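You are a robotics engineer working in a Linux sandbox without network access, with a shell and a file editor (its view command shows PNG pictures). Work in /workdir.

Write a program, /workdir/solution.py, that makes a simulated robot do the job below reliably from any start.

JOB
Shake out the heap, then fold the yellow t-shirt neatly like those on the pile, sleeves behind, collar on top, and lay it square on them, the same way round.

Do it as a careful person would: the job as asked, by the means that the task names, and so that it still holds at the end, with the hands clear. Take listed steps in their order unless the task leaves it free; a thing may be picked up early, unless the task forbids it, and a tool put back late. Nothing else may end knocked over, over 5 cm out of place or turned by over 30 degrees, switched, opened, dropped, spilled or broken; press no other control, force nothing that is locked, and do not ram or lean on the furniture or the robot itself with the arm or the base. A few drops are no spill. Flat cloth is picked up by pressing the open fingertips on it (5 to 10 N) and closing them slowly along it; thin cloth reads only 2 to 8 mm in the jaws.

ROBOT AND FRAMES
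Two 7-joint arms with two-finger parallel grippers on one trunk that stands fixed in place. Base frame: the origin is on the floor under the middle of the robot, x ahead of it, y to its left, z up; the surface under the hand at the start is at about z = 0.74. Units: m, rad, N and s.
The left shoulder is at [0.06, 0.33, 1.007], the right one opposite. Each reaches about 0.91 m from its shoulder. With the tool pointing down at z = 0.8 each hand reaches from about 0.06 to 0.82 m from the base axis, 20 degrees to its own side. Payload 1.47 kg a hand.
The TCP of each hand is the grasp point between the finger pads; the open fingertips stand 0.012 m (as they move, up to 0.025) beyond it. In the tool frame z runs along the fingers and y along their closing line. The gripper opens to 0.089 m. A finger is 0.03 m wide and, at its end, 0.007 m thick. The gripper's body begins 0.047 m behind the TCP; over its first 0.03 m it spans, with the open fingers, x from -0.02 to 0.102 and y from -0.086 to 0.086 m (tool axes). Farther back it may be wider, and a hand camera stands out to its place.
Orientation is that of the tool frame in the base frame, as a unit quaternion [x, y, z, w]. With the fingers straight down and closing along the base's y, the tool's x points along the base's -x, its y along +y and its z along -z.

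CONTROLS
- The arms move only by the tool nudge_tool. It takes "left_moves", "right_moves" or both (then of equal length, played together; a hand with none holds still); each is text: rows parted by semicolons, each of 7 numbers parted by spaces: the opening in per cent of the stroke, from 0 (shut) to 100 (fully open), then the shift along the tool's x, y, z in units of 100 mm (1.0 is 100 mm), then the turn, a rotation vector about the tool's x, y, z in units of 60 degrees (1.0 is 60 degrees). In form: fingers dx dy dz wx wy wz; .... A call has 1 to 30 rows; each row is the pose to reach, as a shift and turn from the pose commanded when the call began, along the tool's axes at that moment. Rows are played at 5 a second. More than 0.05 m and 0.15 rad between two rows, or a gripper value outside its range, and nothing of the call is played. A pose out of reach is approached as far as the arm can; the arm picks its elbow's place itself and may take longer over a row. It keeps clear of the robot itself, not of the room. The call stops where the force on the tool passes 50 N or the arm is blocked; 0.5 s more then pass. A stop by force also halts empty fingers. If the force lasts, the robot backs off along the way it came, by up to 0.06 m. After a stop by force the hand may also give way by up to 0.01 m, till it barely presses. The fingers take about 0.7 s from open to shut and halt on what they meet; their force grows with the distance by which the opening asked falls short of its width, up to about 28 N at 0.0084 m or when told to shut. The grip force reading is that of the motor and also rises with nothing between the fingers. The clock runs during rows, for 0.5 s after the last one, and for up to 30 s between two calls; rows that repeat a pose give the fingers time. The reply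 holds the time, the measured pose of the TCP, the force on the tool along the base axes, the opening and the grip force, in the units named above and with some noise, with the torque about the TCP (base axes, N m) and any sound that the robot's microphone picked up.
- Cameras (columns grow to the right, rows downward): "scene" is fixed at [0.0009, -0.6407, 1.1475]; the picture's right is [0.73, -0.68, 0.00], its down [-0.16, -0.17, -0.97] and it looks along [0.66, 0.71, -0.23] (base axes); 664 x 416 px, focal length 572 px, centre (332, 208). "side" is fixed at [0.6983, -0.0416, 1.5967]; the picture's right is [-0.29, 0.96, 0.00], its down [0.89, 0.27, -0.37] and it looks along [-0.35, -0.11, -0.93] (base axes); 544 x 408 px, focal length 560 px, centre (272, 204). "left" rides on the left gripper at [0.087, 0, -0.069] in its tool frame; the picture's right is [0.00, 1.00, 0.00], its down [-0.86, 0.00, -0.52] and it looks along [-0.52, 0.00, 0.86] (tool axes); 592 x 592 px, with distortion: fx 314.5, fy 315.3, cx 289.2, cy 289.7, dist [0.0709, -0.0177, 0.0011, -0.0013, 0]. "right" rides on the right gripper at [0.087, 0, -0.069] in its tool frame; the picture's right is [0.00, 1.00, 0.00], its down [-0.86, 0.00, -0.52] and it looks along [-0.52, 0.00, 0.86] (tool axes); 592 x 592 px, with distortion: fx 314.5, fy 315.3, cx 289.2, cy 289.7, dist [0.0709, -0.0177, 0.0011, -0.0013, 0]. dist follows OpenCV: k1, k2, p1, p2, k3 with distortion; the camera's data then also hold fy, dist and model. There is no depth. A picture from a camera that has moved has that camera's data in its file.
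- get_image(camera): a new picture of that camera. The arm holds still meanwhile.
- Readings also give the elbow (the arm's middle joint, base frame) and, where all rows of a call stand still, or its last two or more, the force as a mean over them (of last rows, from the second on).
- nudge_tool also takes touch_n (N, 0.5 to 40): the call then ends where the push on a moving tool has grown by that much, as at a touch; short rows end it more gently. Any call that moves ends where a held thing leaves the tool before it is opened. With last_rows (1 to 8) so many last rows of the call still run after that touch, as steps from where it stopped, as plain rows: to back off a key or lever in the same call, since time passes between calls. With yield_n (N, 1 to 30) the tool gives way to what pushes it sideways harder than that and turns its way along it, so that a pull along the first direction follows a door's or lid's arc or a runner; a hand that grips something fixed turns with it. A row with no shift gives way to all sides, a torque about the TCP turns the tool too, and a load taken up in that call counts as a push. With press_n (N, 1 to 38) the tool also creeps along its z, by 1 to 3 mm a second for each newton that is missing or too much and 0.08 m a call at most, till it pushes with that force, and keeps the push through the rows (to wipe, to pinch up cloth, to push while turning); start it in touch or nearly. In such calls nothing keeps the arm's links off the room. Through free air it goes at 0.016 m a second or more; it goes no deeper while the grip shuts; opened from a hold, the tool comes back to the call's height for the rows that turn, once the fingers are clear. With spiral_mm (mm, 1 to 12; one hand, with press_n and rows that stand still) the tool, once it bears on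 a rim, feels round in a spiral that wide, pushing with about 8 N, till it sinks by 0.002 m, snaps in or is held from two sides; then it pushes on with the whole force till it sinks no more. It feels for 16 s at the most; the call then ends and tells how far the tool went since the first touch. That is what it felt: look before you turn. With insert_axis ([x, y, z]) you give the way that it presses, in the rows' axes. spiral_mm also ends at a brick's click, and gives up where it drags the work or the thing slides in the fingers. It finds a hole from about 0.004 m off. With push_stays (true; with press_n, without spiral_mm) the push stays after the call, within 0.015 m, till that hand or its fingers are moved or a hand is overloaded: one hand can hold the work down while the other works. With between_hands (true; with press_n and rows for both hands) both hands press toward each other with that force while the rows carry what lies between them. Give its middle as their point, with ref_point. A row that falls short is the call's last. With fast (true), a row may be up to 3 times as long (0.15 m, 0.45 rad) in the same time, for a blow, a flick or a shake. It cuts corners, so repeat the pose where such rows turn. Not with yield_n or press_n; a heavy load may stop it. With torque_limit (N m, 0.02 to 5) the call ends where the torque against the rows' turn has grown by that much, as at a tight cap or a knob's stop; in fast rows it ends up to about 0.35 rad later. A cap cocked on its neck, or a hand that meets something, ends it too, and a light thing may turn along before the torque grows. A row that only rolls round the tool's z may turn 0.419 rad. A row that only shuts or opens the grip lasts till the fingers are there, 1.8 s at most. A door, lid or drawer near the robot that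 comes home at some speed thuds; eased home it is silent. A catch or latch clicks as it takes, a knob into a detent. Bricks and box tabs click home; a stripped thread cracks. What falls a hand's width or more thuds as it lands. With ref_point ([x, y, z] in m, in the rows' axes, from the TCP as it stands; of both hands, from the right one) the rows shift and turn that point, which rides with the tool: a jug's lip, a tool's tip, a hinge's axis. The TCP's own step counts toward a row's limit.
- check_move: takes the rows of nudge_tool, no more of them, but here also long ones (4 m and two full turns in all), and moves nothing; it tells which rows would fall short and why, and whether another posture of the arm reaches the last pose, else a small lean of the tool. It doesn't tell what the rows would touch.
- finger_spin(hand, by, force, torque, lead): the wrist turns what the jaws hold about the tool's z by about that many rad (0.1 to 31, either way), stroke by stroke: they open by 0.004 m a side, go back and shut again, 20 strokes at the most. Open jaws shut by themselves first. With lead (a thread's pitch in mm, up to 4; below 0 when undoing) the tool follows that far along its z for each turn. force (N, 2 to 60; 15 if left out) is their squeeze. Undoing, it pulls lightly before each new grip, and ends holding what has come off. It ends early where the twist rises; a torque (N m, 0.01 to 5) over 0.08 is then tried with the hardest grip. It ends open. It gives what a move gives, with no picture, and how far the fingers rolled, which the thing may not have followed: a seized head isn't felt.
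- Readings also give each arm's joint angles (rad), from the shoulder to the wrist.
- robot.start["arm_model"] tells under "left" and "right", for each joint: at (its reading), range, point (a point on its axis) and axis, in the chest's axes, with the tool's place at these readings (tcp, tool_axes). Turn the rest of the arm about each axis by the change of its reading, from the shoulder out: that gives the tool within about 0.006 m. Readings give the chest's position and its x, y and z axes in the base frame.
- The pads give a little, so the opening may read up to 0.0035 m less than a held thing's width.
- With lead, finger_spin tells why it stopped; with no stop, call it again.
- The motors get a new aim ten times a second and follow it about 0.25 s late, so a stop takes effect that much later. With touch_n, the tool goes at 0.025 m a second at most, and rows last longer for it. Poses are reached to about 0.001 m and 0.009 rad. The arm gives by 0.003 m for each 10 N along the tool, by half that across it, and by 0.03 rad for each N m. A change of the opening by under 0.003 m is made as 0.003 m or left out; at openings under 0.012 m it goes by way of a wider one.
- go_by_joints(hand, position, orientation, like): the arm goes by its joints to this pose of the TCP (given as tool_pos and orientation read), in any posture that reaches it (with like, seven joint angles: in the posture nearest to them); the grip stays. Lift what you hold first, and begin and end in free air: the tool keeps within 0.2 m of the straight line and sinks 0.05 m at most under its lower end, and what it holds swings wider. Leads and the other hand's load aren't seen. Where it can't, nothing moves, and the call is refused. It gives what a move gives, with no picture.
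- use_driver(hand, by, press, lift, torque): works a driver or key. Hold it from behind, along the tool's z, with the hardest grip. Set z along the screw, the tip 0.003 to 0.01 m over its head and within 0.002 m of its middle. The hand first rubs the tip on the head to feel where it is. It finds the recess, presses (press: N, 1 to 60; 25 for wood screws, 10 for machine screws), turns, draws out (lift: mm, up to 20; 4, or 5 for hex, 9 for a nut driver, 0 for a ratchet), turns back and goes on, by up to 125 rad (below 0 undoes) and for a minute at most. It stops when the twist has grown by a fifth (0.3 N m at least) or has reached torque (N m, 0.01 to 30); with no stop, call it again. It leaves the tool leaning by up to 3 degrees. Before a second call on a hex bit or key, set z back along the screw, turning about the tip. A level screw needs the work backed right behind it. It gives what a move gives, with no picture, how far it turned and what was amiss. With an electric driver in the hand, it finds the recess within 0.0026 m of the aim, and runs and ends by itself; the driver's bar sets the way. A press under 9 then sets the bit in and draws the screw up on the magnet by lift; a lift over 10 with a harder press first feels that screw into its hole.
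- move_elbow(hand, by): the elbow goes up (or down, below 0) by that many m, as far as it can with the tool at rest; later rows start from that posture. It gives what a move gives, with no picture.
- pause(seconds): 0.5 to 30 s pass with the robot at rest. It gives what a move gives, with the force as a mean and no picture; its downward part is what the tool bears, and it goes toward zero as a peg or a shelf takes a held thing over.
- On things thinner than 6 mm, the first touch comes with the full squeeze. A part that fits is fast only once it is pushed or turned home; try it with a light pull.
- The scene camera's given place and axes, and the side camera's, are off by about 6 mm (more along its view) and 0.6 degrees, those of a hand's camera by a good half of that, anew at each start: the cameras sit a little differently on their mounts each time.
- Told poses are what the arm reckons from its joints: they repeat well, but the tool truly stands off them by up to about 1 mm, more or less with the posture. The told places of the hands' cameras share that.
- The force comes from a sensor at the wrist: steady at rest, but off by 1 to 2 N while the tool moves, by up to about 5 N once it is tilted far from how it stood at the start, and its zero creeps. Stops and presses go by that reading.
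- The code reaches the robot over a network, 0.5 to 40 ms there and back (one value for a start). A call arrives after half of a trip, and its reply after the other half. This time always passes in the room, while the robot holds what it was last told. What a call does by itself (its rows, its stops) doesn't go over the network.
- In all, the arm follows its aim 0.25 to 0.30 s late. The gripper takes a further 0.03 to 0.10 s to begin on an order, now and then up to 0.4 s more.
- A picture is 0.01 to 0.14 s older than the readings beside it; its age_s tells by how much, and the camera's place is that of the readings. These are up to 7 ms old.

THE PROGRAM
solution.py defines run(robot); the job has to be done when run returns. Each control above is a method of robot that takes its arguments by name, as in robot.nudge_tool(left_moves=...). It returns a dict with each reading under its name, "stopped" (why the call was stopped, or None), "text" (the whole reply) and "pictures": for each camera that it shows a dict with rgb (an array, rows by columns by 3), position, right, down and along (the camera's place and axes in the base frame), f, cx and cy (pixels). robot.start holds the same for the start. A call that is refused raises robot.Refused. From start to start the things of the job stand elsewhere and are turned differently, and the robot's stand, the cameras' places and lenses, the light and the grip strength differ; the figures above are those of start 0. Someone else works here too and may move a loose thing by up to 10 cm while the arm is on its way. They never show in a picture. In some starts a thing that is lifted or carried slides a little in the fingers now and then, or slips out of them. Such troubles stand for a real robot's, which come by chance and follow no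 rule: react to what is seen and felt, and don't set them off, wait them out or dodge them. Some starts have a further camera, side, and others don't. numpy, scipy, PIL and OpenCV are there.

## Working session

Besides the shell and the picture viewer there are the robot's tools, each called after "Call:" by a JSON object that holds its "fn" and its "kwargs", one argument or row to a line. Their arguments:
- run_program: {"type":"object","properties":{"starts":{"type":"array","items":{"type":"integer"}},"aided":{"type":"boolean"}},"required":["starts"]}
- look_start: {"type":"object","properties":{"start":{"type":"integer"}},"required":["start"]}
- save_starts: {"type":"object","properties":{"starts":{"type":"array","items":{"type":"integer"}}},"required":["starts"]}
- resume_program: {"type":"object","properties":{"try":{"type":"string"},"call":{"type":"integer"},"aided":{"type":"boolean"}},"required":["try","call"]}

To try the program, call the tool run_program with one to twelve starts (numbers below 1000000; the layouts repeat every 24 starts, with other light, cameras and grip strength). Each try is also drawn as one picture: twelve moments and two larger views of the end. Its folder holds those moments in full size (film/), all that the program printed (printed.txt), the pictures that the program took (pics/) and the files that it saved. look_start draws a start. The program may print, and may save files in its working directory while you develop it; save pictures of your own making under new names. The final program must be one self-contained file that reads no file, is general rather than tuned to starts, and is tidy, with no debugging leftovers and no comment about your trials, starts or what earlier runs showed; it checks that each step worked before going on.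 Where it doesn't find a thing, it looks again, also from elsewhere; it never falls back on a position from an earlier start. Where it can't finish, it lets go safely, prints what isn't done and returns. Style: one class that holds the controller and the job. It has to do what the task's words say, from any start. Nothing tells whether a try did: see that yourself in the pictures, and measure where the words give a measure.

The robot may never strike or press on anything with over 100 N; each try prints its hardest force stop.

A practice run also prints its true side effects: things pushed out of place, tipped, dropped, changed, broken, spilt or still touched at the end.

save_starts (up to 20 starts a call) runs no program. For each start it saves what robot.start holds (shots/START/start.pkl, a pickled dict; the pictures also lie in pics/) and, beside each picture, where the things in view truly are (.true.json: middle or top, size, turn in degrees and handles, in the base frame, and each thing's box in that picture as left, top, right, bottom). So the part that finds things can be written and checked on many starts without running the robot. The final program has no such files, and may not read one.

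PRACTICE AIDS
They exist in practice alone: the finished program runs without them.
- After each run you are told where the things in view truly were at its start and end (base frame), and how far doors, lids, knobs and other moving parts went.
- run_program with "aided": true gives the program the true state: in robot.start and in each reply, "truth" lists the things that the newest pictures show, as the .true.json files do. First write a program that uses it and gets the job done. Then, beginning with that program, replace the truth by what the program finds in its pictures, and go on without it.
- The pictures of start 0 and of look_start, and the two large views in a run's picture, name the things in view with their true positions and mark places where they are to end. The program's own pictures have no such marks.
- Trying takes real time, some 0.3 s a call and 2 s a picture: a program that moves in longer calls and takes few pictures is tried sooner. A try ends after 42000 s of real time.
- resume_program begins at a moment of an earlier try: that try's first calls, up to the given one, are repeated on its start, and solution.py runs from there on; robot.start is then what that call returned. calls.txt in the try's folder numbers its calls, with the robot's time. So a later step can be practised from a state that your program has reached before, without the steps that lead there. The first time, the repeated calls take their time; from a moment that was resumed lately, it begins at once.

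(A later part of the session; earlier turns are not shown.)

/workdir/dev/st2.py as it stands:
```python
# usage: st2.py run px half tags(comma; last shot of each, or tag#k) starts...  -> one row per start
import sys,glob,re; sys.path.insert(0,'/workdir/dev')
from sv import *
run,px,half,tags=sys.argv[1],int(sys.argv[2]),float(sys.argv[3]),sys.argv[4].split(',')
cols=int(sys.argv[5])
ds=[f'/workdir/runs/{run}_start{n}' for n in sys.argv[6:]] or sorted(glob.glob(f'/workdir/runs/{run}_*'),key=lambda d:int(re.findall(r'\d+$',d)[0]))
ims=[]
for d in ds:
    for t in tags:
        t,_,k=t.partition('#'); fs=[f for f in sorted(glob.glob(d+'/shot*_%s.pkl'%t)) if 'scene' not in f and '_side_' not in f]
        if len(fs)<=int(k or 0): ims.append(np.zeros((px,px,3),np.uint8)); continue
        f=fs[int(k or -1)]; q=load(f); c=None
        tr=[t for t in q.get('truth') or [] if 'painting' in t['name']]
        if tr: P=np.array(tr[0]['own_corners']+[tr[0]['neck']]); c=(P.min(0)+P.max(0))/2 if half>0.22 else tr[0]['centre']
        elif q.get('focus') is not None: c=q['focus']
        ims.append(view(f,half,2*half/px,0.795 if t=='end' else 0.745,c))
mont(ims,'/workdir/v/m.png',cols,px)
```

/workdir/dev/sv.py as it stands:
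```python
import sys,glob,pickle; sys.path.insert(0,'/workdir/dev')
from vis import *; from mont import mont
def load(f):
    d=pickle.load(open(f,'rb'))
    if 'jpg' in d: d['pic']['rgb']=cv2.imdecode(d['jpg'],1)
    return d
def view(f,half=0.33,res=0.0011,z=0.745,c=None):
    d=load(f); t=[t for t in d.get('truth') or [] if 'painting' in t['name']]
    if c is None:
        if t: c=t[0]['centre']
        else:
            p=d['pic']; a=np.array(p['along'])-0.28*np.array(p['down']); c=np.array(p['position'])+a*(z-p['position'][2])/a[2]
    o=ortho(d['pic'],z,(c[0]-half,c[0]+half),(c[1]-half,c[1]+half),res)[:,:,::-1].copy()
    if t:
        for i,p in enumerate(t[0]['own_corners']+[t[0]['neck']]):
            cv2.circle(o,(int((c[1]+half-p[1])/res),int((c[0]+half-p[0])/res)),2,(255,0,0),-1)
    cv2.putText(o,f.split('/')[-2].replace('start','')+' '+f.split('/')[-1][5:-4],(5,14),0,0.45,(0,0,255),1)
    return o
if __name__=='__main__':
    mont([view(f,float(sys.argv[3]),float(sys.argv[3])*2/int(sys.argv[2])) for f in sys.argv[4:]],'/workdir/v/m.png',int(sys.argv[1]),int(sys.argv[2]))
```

View /workdir/v/m.png

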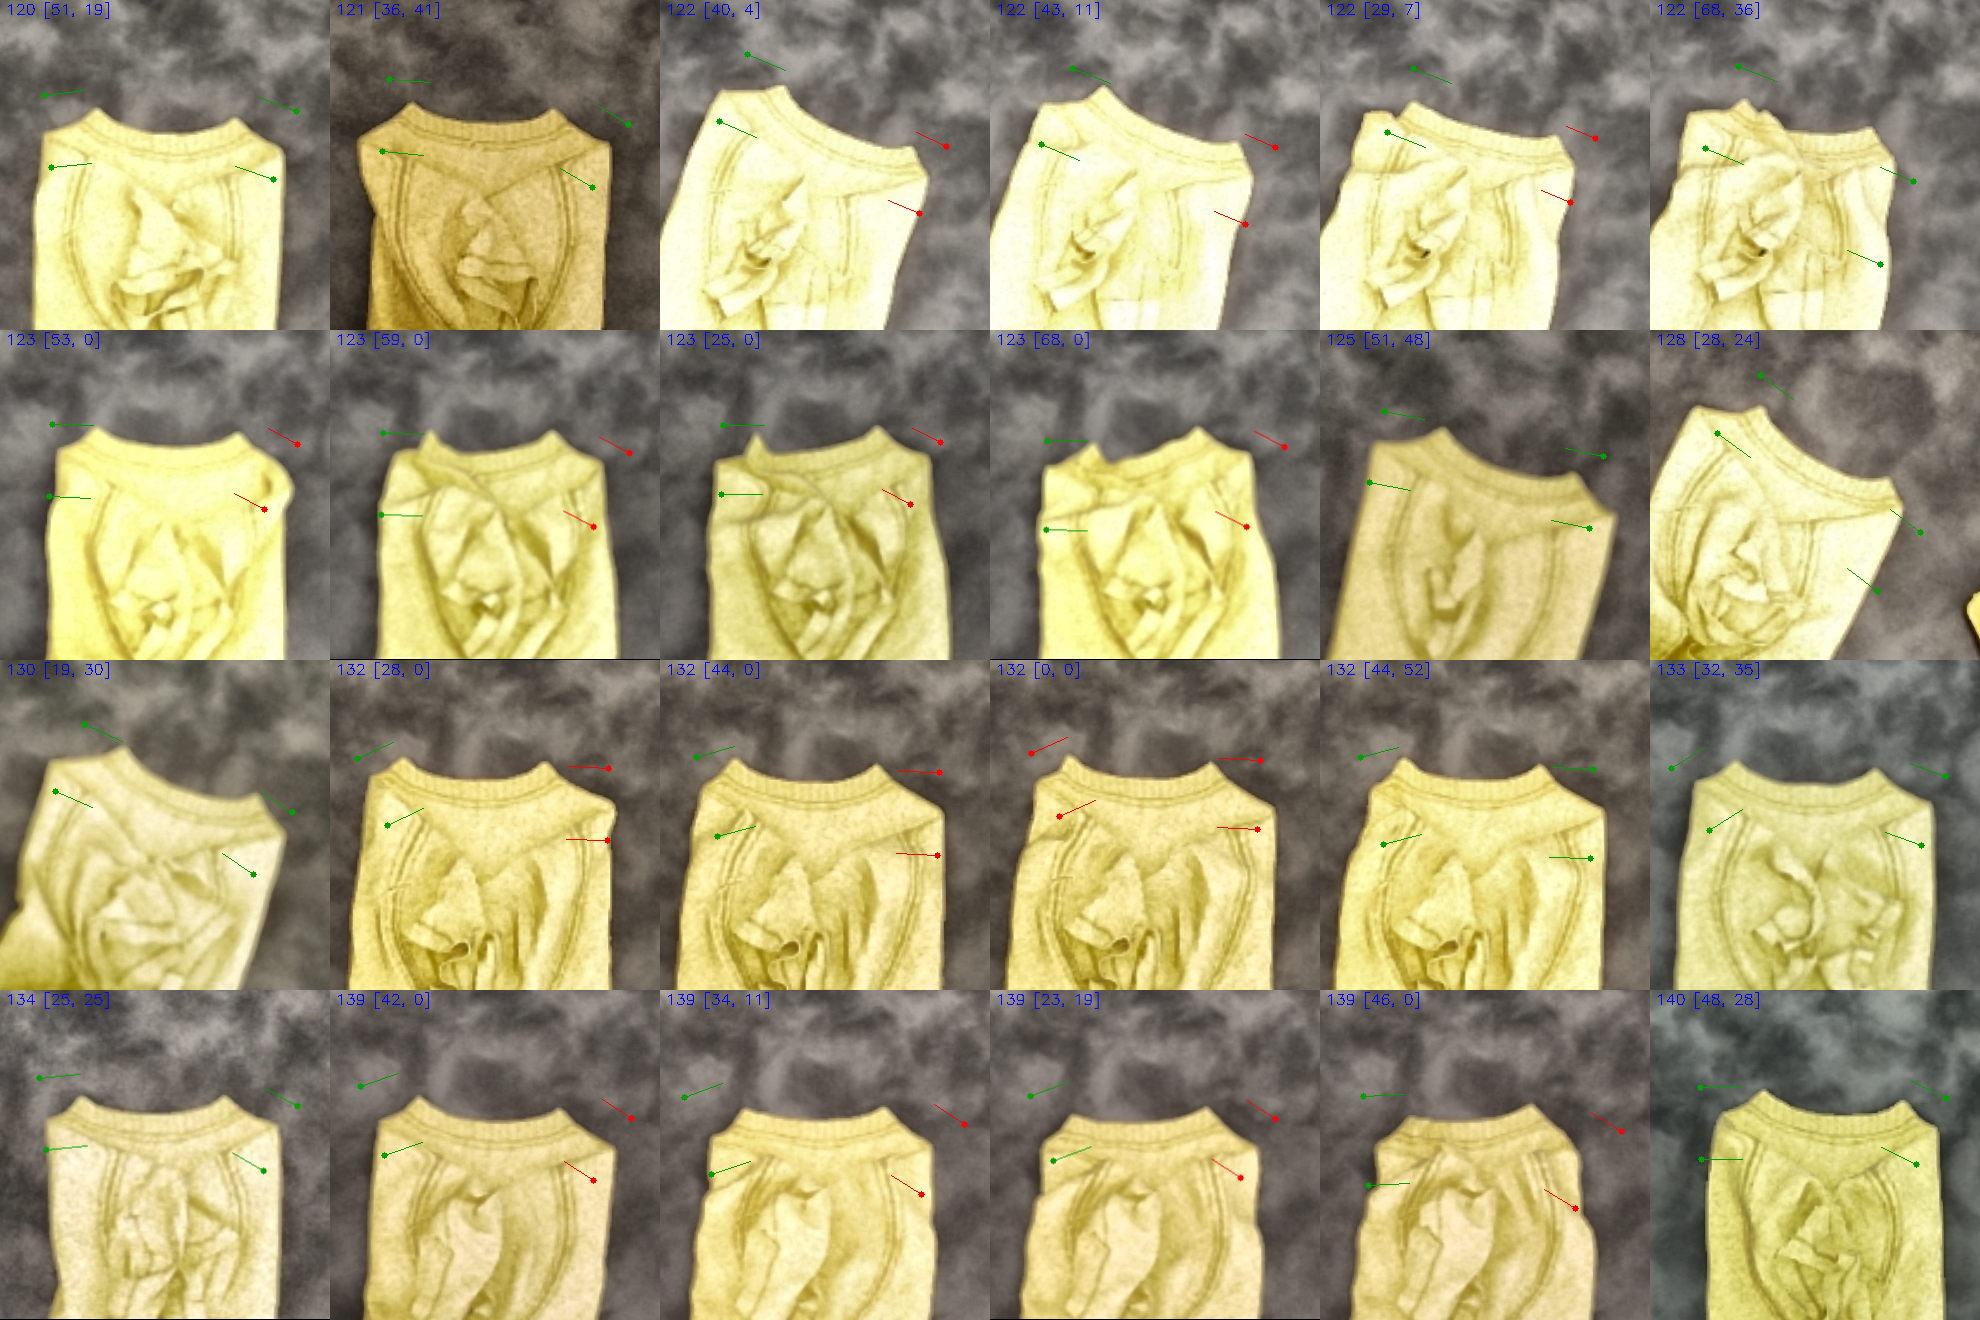

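```bash
cd /workdir; python3 dev/st2.py 021 330 0.27 'lay,side#3,moved' 6 122 128 130 120 121 125 133 134; grep -h "pic right pile\|pic right end" runs/021_start120/log.txt | sed 's/\] 0\.[0-9]* 0\.[0-9]* \[/|/' | cut -c1-30,150-; grep -n "stopped\|>>" runs/021_start120/log.txt | cut -c1-200; grep -h "print: lay " runs/021_start*/log.txt | sed 's/namespace.*length=np.float64(//' | cut -c1-80
```

```text
[15 24.9|54]   pic right pile 63 0.671 -0.121 0.556 0.073] [0.646 -0.321 0.771 -99.000] [0.656 -0.324 0.750 -101.000]
[142 275.0|4396]   pic right p31 0.553 -0.008 0.536 0.174] [0.646 -0.321 0.771 -99.000] [0.656 -0.324 0.750 -101.000]
[161 310.8|5028]   pic right e -0.402 0.750 -0.223 0.562 -0.209] [0.649 -0.301 0.771 -97.000] [0.657 -0.316 0.750 -100.000]
31:[28 60.8|1571]   >> stopped in row 7 (left hand): the force on the tool changed by as much as was asked; the commanded pose now lies on the row's line, as far along as the tool got
  print: lay 0 0.28700000000000003)) False 0.13898000000000002
  print: lay 1 0.431)) False 0.00456
  print: lay 0 0.29400000000000004)) False 0.13682
  print: lay 1 0.439)) False 0.006519999999999998
  print: lay 0 0.28900000000000003)) False 0.1363
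  print: lay 1 0.43)) False 0.0068800000000000016
  print: lay 0 0.28700000000000003)) False 0.14822
  print: lay 1 0.445)) False 0.006799999999999997
  print: lay 0 0.29700000000000004)) False 0.13679999999999998
  print: lay 1 0.44)) False 0.004239999999999998
  print: lay 0 0.32)) False 0.12042000000000003
  print: lay 1 0.441)) False 0.0021599999999999987
  print: lay 0 0.28700000000000003)) False 0.1404
  print: lay 1 0.435)) False 0.0044
  print: lay 0 0.28400000000000003)) False 0.14804000000000003
  print: lay 1 0.429)) False 0.009440000000000058
  print: lay 2 0.428)) False 0.010700000000000027
  print: lay 0 0.29600000000000004)) False 0.13026000000000001
  print: lay 1 0.435)) False 0.004600000000000002
  print: lay 0 0.29000000000000004)) False 0.14357999999999999
  print: lay 1 0.435)) False 0.003920000000000002
  print: lay 0 0.29100000000000004)) False 0.13582
  print: lay 1 0.435)) False 0.002240000000000002
  print: lay 0 0.29100000000000004)) False 0.1427
  print: lay 1 0.438)) False 0.005399999999999999
```

```bash
cd /workdir && wc -l src/*.py && cat dev/build.sh && cat src/head.py && cat src/motion.py
```

```text
   58 src/head.py
  537 src/job.py
  158 src/motion.py
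  219 src/see.py
    4 src/tail.py
  976 total
#!/bin/bash
cd /workdir
parts="src/head.py src/motion.py src/see.py src/job.py"
if [ -z "$1" ]; then cat $parts src/tail.py > solution.py; else cat $parts dev/devbase.py dev/$1.py > solution.py
[ -f dev/keys.txt ] || (cd dev; python3 -c "from lay import L; print({n:d['key'] for n,d in L.items()})" > keys.txt)
python3 - <<'F'
s=open('solution.py').read().replace('@KEYS@',open('dev/keys.txt').read().strip()); open('solution.py','w').write(s)
F
fi
python3 -m py_compile solution.py
"""Shake out a t-shirt, fold it like those on the pile and lay it square on them."""
import itertools
from types import SimpleNamespace

import cv2
import numpy as np
from scipy.spatial.transform import Rotation

HANDS = ('left', 'right')
SIDE = {'left': 1.0, 'right': -1.0}
SHOULDER = {'left': np.array([0.06, 0.33, 1.007]), 'right': np.array([0.06, -0.33, 1.007])}
UP = np.array([0.0, 0.0, 1.0])
TABLE = 0.74
TIP = 0.0245            # from the TCP to the ends of the nearly shut fingers
WRIST = 0.272           # from the fingertips back to the wrist
WRIST_OFFSET = 0.076    # the wrist joint stands this far beside the tool's axis
ARM = 0.635             # the greatest distance from shoulder to wrist that is used
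ROLL = 2.5              # the greatest turn of the hand from its camera facing away from the shoulder
STROKE = 0.00089        # the gap for each per cent of opening
SPAN = 0.068            # from the middle of the folded shirt to each hand that takes it
HOVER = 0.87
QUICK = 0.6
CELL = 0.002            # plan views: the size of a cell and the corner of cell (0, 0)
ORIGIN = np.array([0.0, -1.0])
GRID = (560, 1000)
FAR_EDGE = 1.0
# Where the hands' cameras look over the table from: x, y to each side, and a shift of both.
OUTLOOKS = ((0.53, 0.24, 0.0), (0.6, 0.22, -0.12), (0.5, 0.24, 0.14), (0.44, 0.36, 0.0))
# The path of a fold: the share of the way and the height as a share of its length.
ARC = ((0.08, 0.08), (0.28, 0.23), (0.5, 0.28), (0.75, 0.19), (0.93, 0.05), (1.0, 0.0))
# The path that lays the hanging shirt out: the place from the middle of the area and the height.
LAY = ((-0.29, 1.2), (-0.2, 1.14), (-0.06, 0.98), (0.1, 0.81), (0.17, 0.765), (0.196, 0.752))
# The part of a hand's picture that the open gripper leaves free, in shares of width and height.
WINDOW = [(0.003, 0.003), (0.997, 0.003), (0.997, 0.74), (0.76, 0.545), (0.65, 0.545), (0.65, 0.85),
          (0.33, 0.85), (0.33, 0.545), (0.22, 0.545), (0.003, 0.74)]


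class ShirtFolder:
    """Controller and job.

    A hand's pose is an array [x, y, z, yaw, lean x, lean y, opening]: the place of the
    fingertips, the bearing (rad) of the side that carries the camera, the way and the angle
    by which the fingers lean from straight down, and the opening in per cent.
    """

    def __init__(self, robot):
        self.robot = robot
        self.reading = robot.start
        self.near_edge, self.left_edge = 0.0, 1.0
        self.pile, self.pile_top = None, TABLE + 0.042
        self.area = SimpleNamespace(origin=np.array([0.3, 0.0]), up=np.array([1.0, 0.0]))
        self.view = self.mask = self.facing = self.splay = None
        self.camera_error = dict.fromkeys(HANDS, 0j)
        self.aim = {}
        for hand in HANDS:
            gap = self.reading[hand + '_finger_gap']
            self.aim[hand] = self.measured(hand, 0.0 if gap < 0.012 else min(100.0, gap / 0.00088))

    # ---- geometry ----

    @staticmethod
    def heading(angle):
        return np.array([np.cos(angle), np.sin(angle)])

    @staticmethod
    def bearing(vector):
        return float(np.arctan2(vector[1], vector[0]))

    @staticmethod
    def unit(vector):
        return np.asarray(vector, float) / max(np.linalg.norm(vector), 1e-9)

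    @staticmethod
    def across(vector):
        """The vector turned a quarter to the left."""
        return np.array([-vector[1], vector[0]])

    @staticmethod
    def wrap(angle):
        return (angle + np.pi) % (2 * np.pi) - np.pi

    @staticmethod
    def attitude(pose):
        return (Rotation.from_rotvec([pose[5], -pose[4], 0.0]) * Rotation.from_rotvec(UP * pose[3])
                * Rotation.from_quat([1, 0, 0, 0]))

    def outward(self, hand, place):
        return self.unit(np.asarray(place[:2]) - SHOULDER[hand][:2])

    @staticmethod
    def stretch(hand, poses):
        """The distance from shoulder to wrist at a pose, or at each of several."""
        angle = np.linalg.norm(poses[..., 4:6], axis=-1, keepdims=True)
        fingers = np.concatenate([np.sinc(angle / np.pi) * poses[..., 4:6], -np.cos(angle)], -1)
        span = poses[..., :3] - WRIST * fingers - SHOULDER[hand]
        along = (span * fingers).sum(-1)
        return np.hypot(along, np.linalg.norm(span - along[..., None] * fingers, axis=-1) - WRIST_OFFSET)

    def within_reach(self, hand, pose):
        """The pose, leaning outward as the arm needs it to get there, and drawn in where that won't do."""
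        if self.stretch(hand, pose) <= ARM:
            return pose
        out = self.outward(hand, pose)
        for _ in range(6):
            poses = pose + np.outer(np.arange(0, 1.5, 0.005), np.r_[0, 0, 0, 0, out, 0])
            stretch = self.stretch(hand, poses)
            enough = np.argmax(np.r_[(stretch[:-1] <= ARM) | (np.diff(stretch) > -0.0002), True])
            if stretch[enough] <= ARM + 0.0005:
                break
            pose = pose - np.r_[(stretch[enough] - ARM) * out, 0, 0, 0, 0, 0]
        return poses[enough]

    def pose(self, hand, place, z, yaw=None, lean=(0.0, 0.0), opening=None):
        """A pose, with its yaw kept to what the last joint can take."""
        out = self.bearing(self.outward(hand, place))
        yaw = out + np.clip((self.aim[hand][3] if yaw is None else yaw) - out, -ROLL, ROLL)
        if opening is None:
            opening = self.aim[hand][6]
        return np.array([place[0], place[1], z, yaw, lean[0], lean[1], opening], float)

    def measured(self, hand, opening):
        turn = Rotation.from_quat(self.reading[hand + '_orientation'])
        fingers = turn.apply(UP)
        tip = np.array(self.reading[hand + '_tool_pos']) + TIP * fingers
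        lean = self.unit(fingers[:2]) * np.arccos(np.clip(-fingers[2], -1, 1))
        camera = (Rotation.from_rotvec([-lean[1], lean[0], 0.0]) * turn).apply([1, 0, 0])
        rough = self.bearing(self.outward(hand, tip)) + SIDE[hand] * self.reading[hand + '_joint angles'][6]
        return np.r_[tip, rough + self.wrap(self.bearing(camera) - rough), lean, opening]

    # ---- motion ----

    def play(self, rows, **options):
        """Play a list of poses for each hand; False where the robot did not get through."""
        count = len(next(iter(rows.values())))
        done = 0
        while done < count:
            turns = [max(abs(poses[i][3] - self.aim[hand][3]) for hand, poses in rows.items())
                     for i in range(done, min(done + 30, count))]
            end = done + max(1, len(list(itertools.takewhile(lambda turn: turn < 2.8, turns))))
            moves = {hand + '_moves': self.spell(hand, poses[done:end]) for hand, poses in rows.items()}
            self.reading = self.robot.nudge_tool(**moves, **options)
            cut = bool(self.reading['stopped']) or 'short by' in self.reading['text']
            for hand, poses in rows.items():
                seen = self.measured(hand, poses[end - 1][6])
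                settled = np.linalg.norm(seen[:3] - poses[end - 1][:3]) < 0.0025
                self.aim[hand] = seen if cut or settled or 'press_n' in options else poses[end - 1].copy()
            if cut:
                return False
            done = end
        return True

    def spell(self, hand, poses):
        """Poses as rows of nudge_tool."""
        start = self.attitude(self.aim[hand])
        origin = self.aim[hand][:3] - start.apply(UP * TIP)
        rows = []
        for pose in poses:
            turn = self.attitude(pose)
            shift = start.inv().apply(pose[:3] - turn.apply(UP * TIP) - origin) / 0.1
            twist = (start.inv() * turn).as_rotvec() / (np.pi / 3)
            rows.append(' '.join(f'{value:.4f}' for value in (np.clip(pose[6], 0, 100), *shift, *twist)))
        return '; '.join(rows)

    def move(self, ways, speed=0.22, dwell=0, **options):
        """Move the hands together through their waypoints, at a speed in m/s."""
        fast = speed > 0.24
        turn_step = 0.4 if fast else 0.135
        ways = {hand: [way] if isinstance(way, np.ndarray) else way for hand, way in ways.items()}
        last = {hand: self.aim[hand] for hand in ways}
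        rows = {hand: [] for hand in ways}
        for index in range(max(len(way) for way in ways.values())):
            goal = {hand: self.within_reach(hand, way[min(index, len(way) - 1)]) for hand, way in ways.items()}
            legs = {hand: np.array([last[hand]] + [self.within_reach(hand, pose) for pose in
                                                   np.linspace(last[hand], goal[hand], 21)[1:]]) for hand in ways}
            steps = np.max([self.step_sizes(leg, speed / 5, turn_step) for leg in legs.values()], axis=0)
            progress = np.r_[0, np.cumsum(steps + 1e-6)]
            marks = np.linspace(0, progress[-1], int(np.ceil(progress[-1])) + 1)[1:]
            for hand, leg in legs.items():
                rows[hand] += list(np.array([np.interp(marks, progress, column) for column in leg.T]).T)
            last = goal
        rows = {hand: poses + poses[-1:] * dwell for hand, poses in rows.items()}
        return self.play(rows, **({'fast': True} if fast else {}), **options)

    @staticmethod
    def step_sizes(poses, shift, turn):
        """The steps between these poses, as shares of what a row may do."""
        steps = np.diff(poses, axis=0)
        turns = np.linalg.norm(steps[:, 3:6], axis=1) + 0.4 * np.linalg.norm(poses[1:, 4:6], axis=1) * np.minimum(
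            np.abs(steps[:, 3]), np.linalg.norm(steps[:, 4:6], axis=1))
        return np.maximum(np.linalg.norm(steps[:, :3], axis=1) / shift, turns / turn)

    def swing(self, hand, pose):
        """Take an arm by its joints through free air to a pose, with its elbow up."""
        pose = self.within_reach(hand, pose)
        turn = self.attitude(pose)
        out = self.bearing(self.outward(hand, pose[:3] - turn.apply(UP * WRIST)))
        like = [-SIDE[hand] * out, 0.3, 0.0, 1.8, 0.0, 1.1, SIDE[hand] * (pose[3] - out)]
        try:
            self.reading = self.robot.go_by_joints(hand=hand, position=(pose[:3] - turn.apply(UP * TIP)).tolist(),
                                                   orientation=turn.as_quat().tolist(), like=[float(angle) for angle in like])
        except self.robot.Refused:
            return
        self.aim[hand] = self.measured(hand, self.aim[hand][6])

    def shifted(self, hand, shift=(0.0, 0.0, 0.0), opening=None):
        pose = self.aim[hand].copy()
        pose[:3] += shift
        if opening is not None:
            pose[6] = opening
        return pose

    def viewpoint(self, hand, place, height, lean, yaw=0.0):
        """The pose that has the hand's camera over a place, with the fingers out of the way."""
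        pose = self.pose(hand, place, height, yaw, lean * self.heading(yaw), 100.0)
        pose[:3] -= self.attitude(pose).apply([0.087, 0.0, -0.069 - TIP])
        return pose
```

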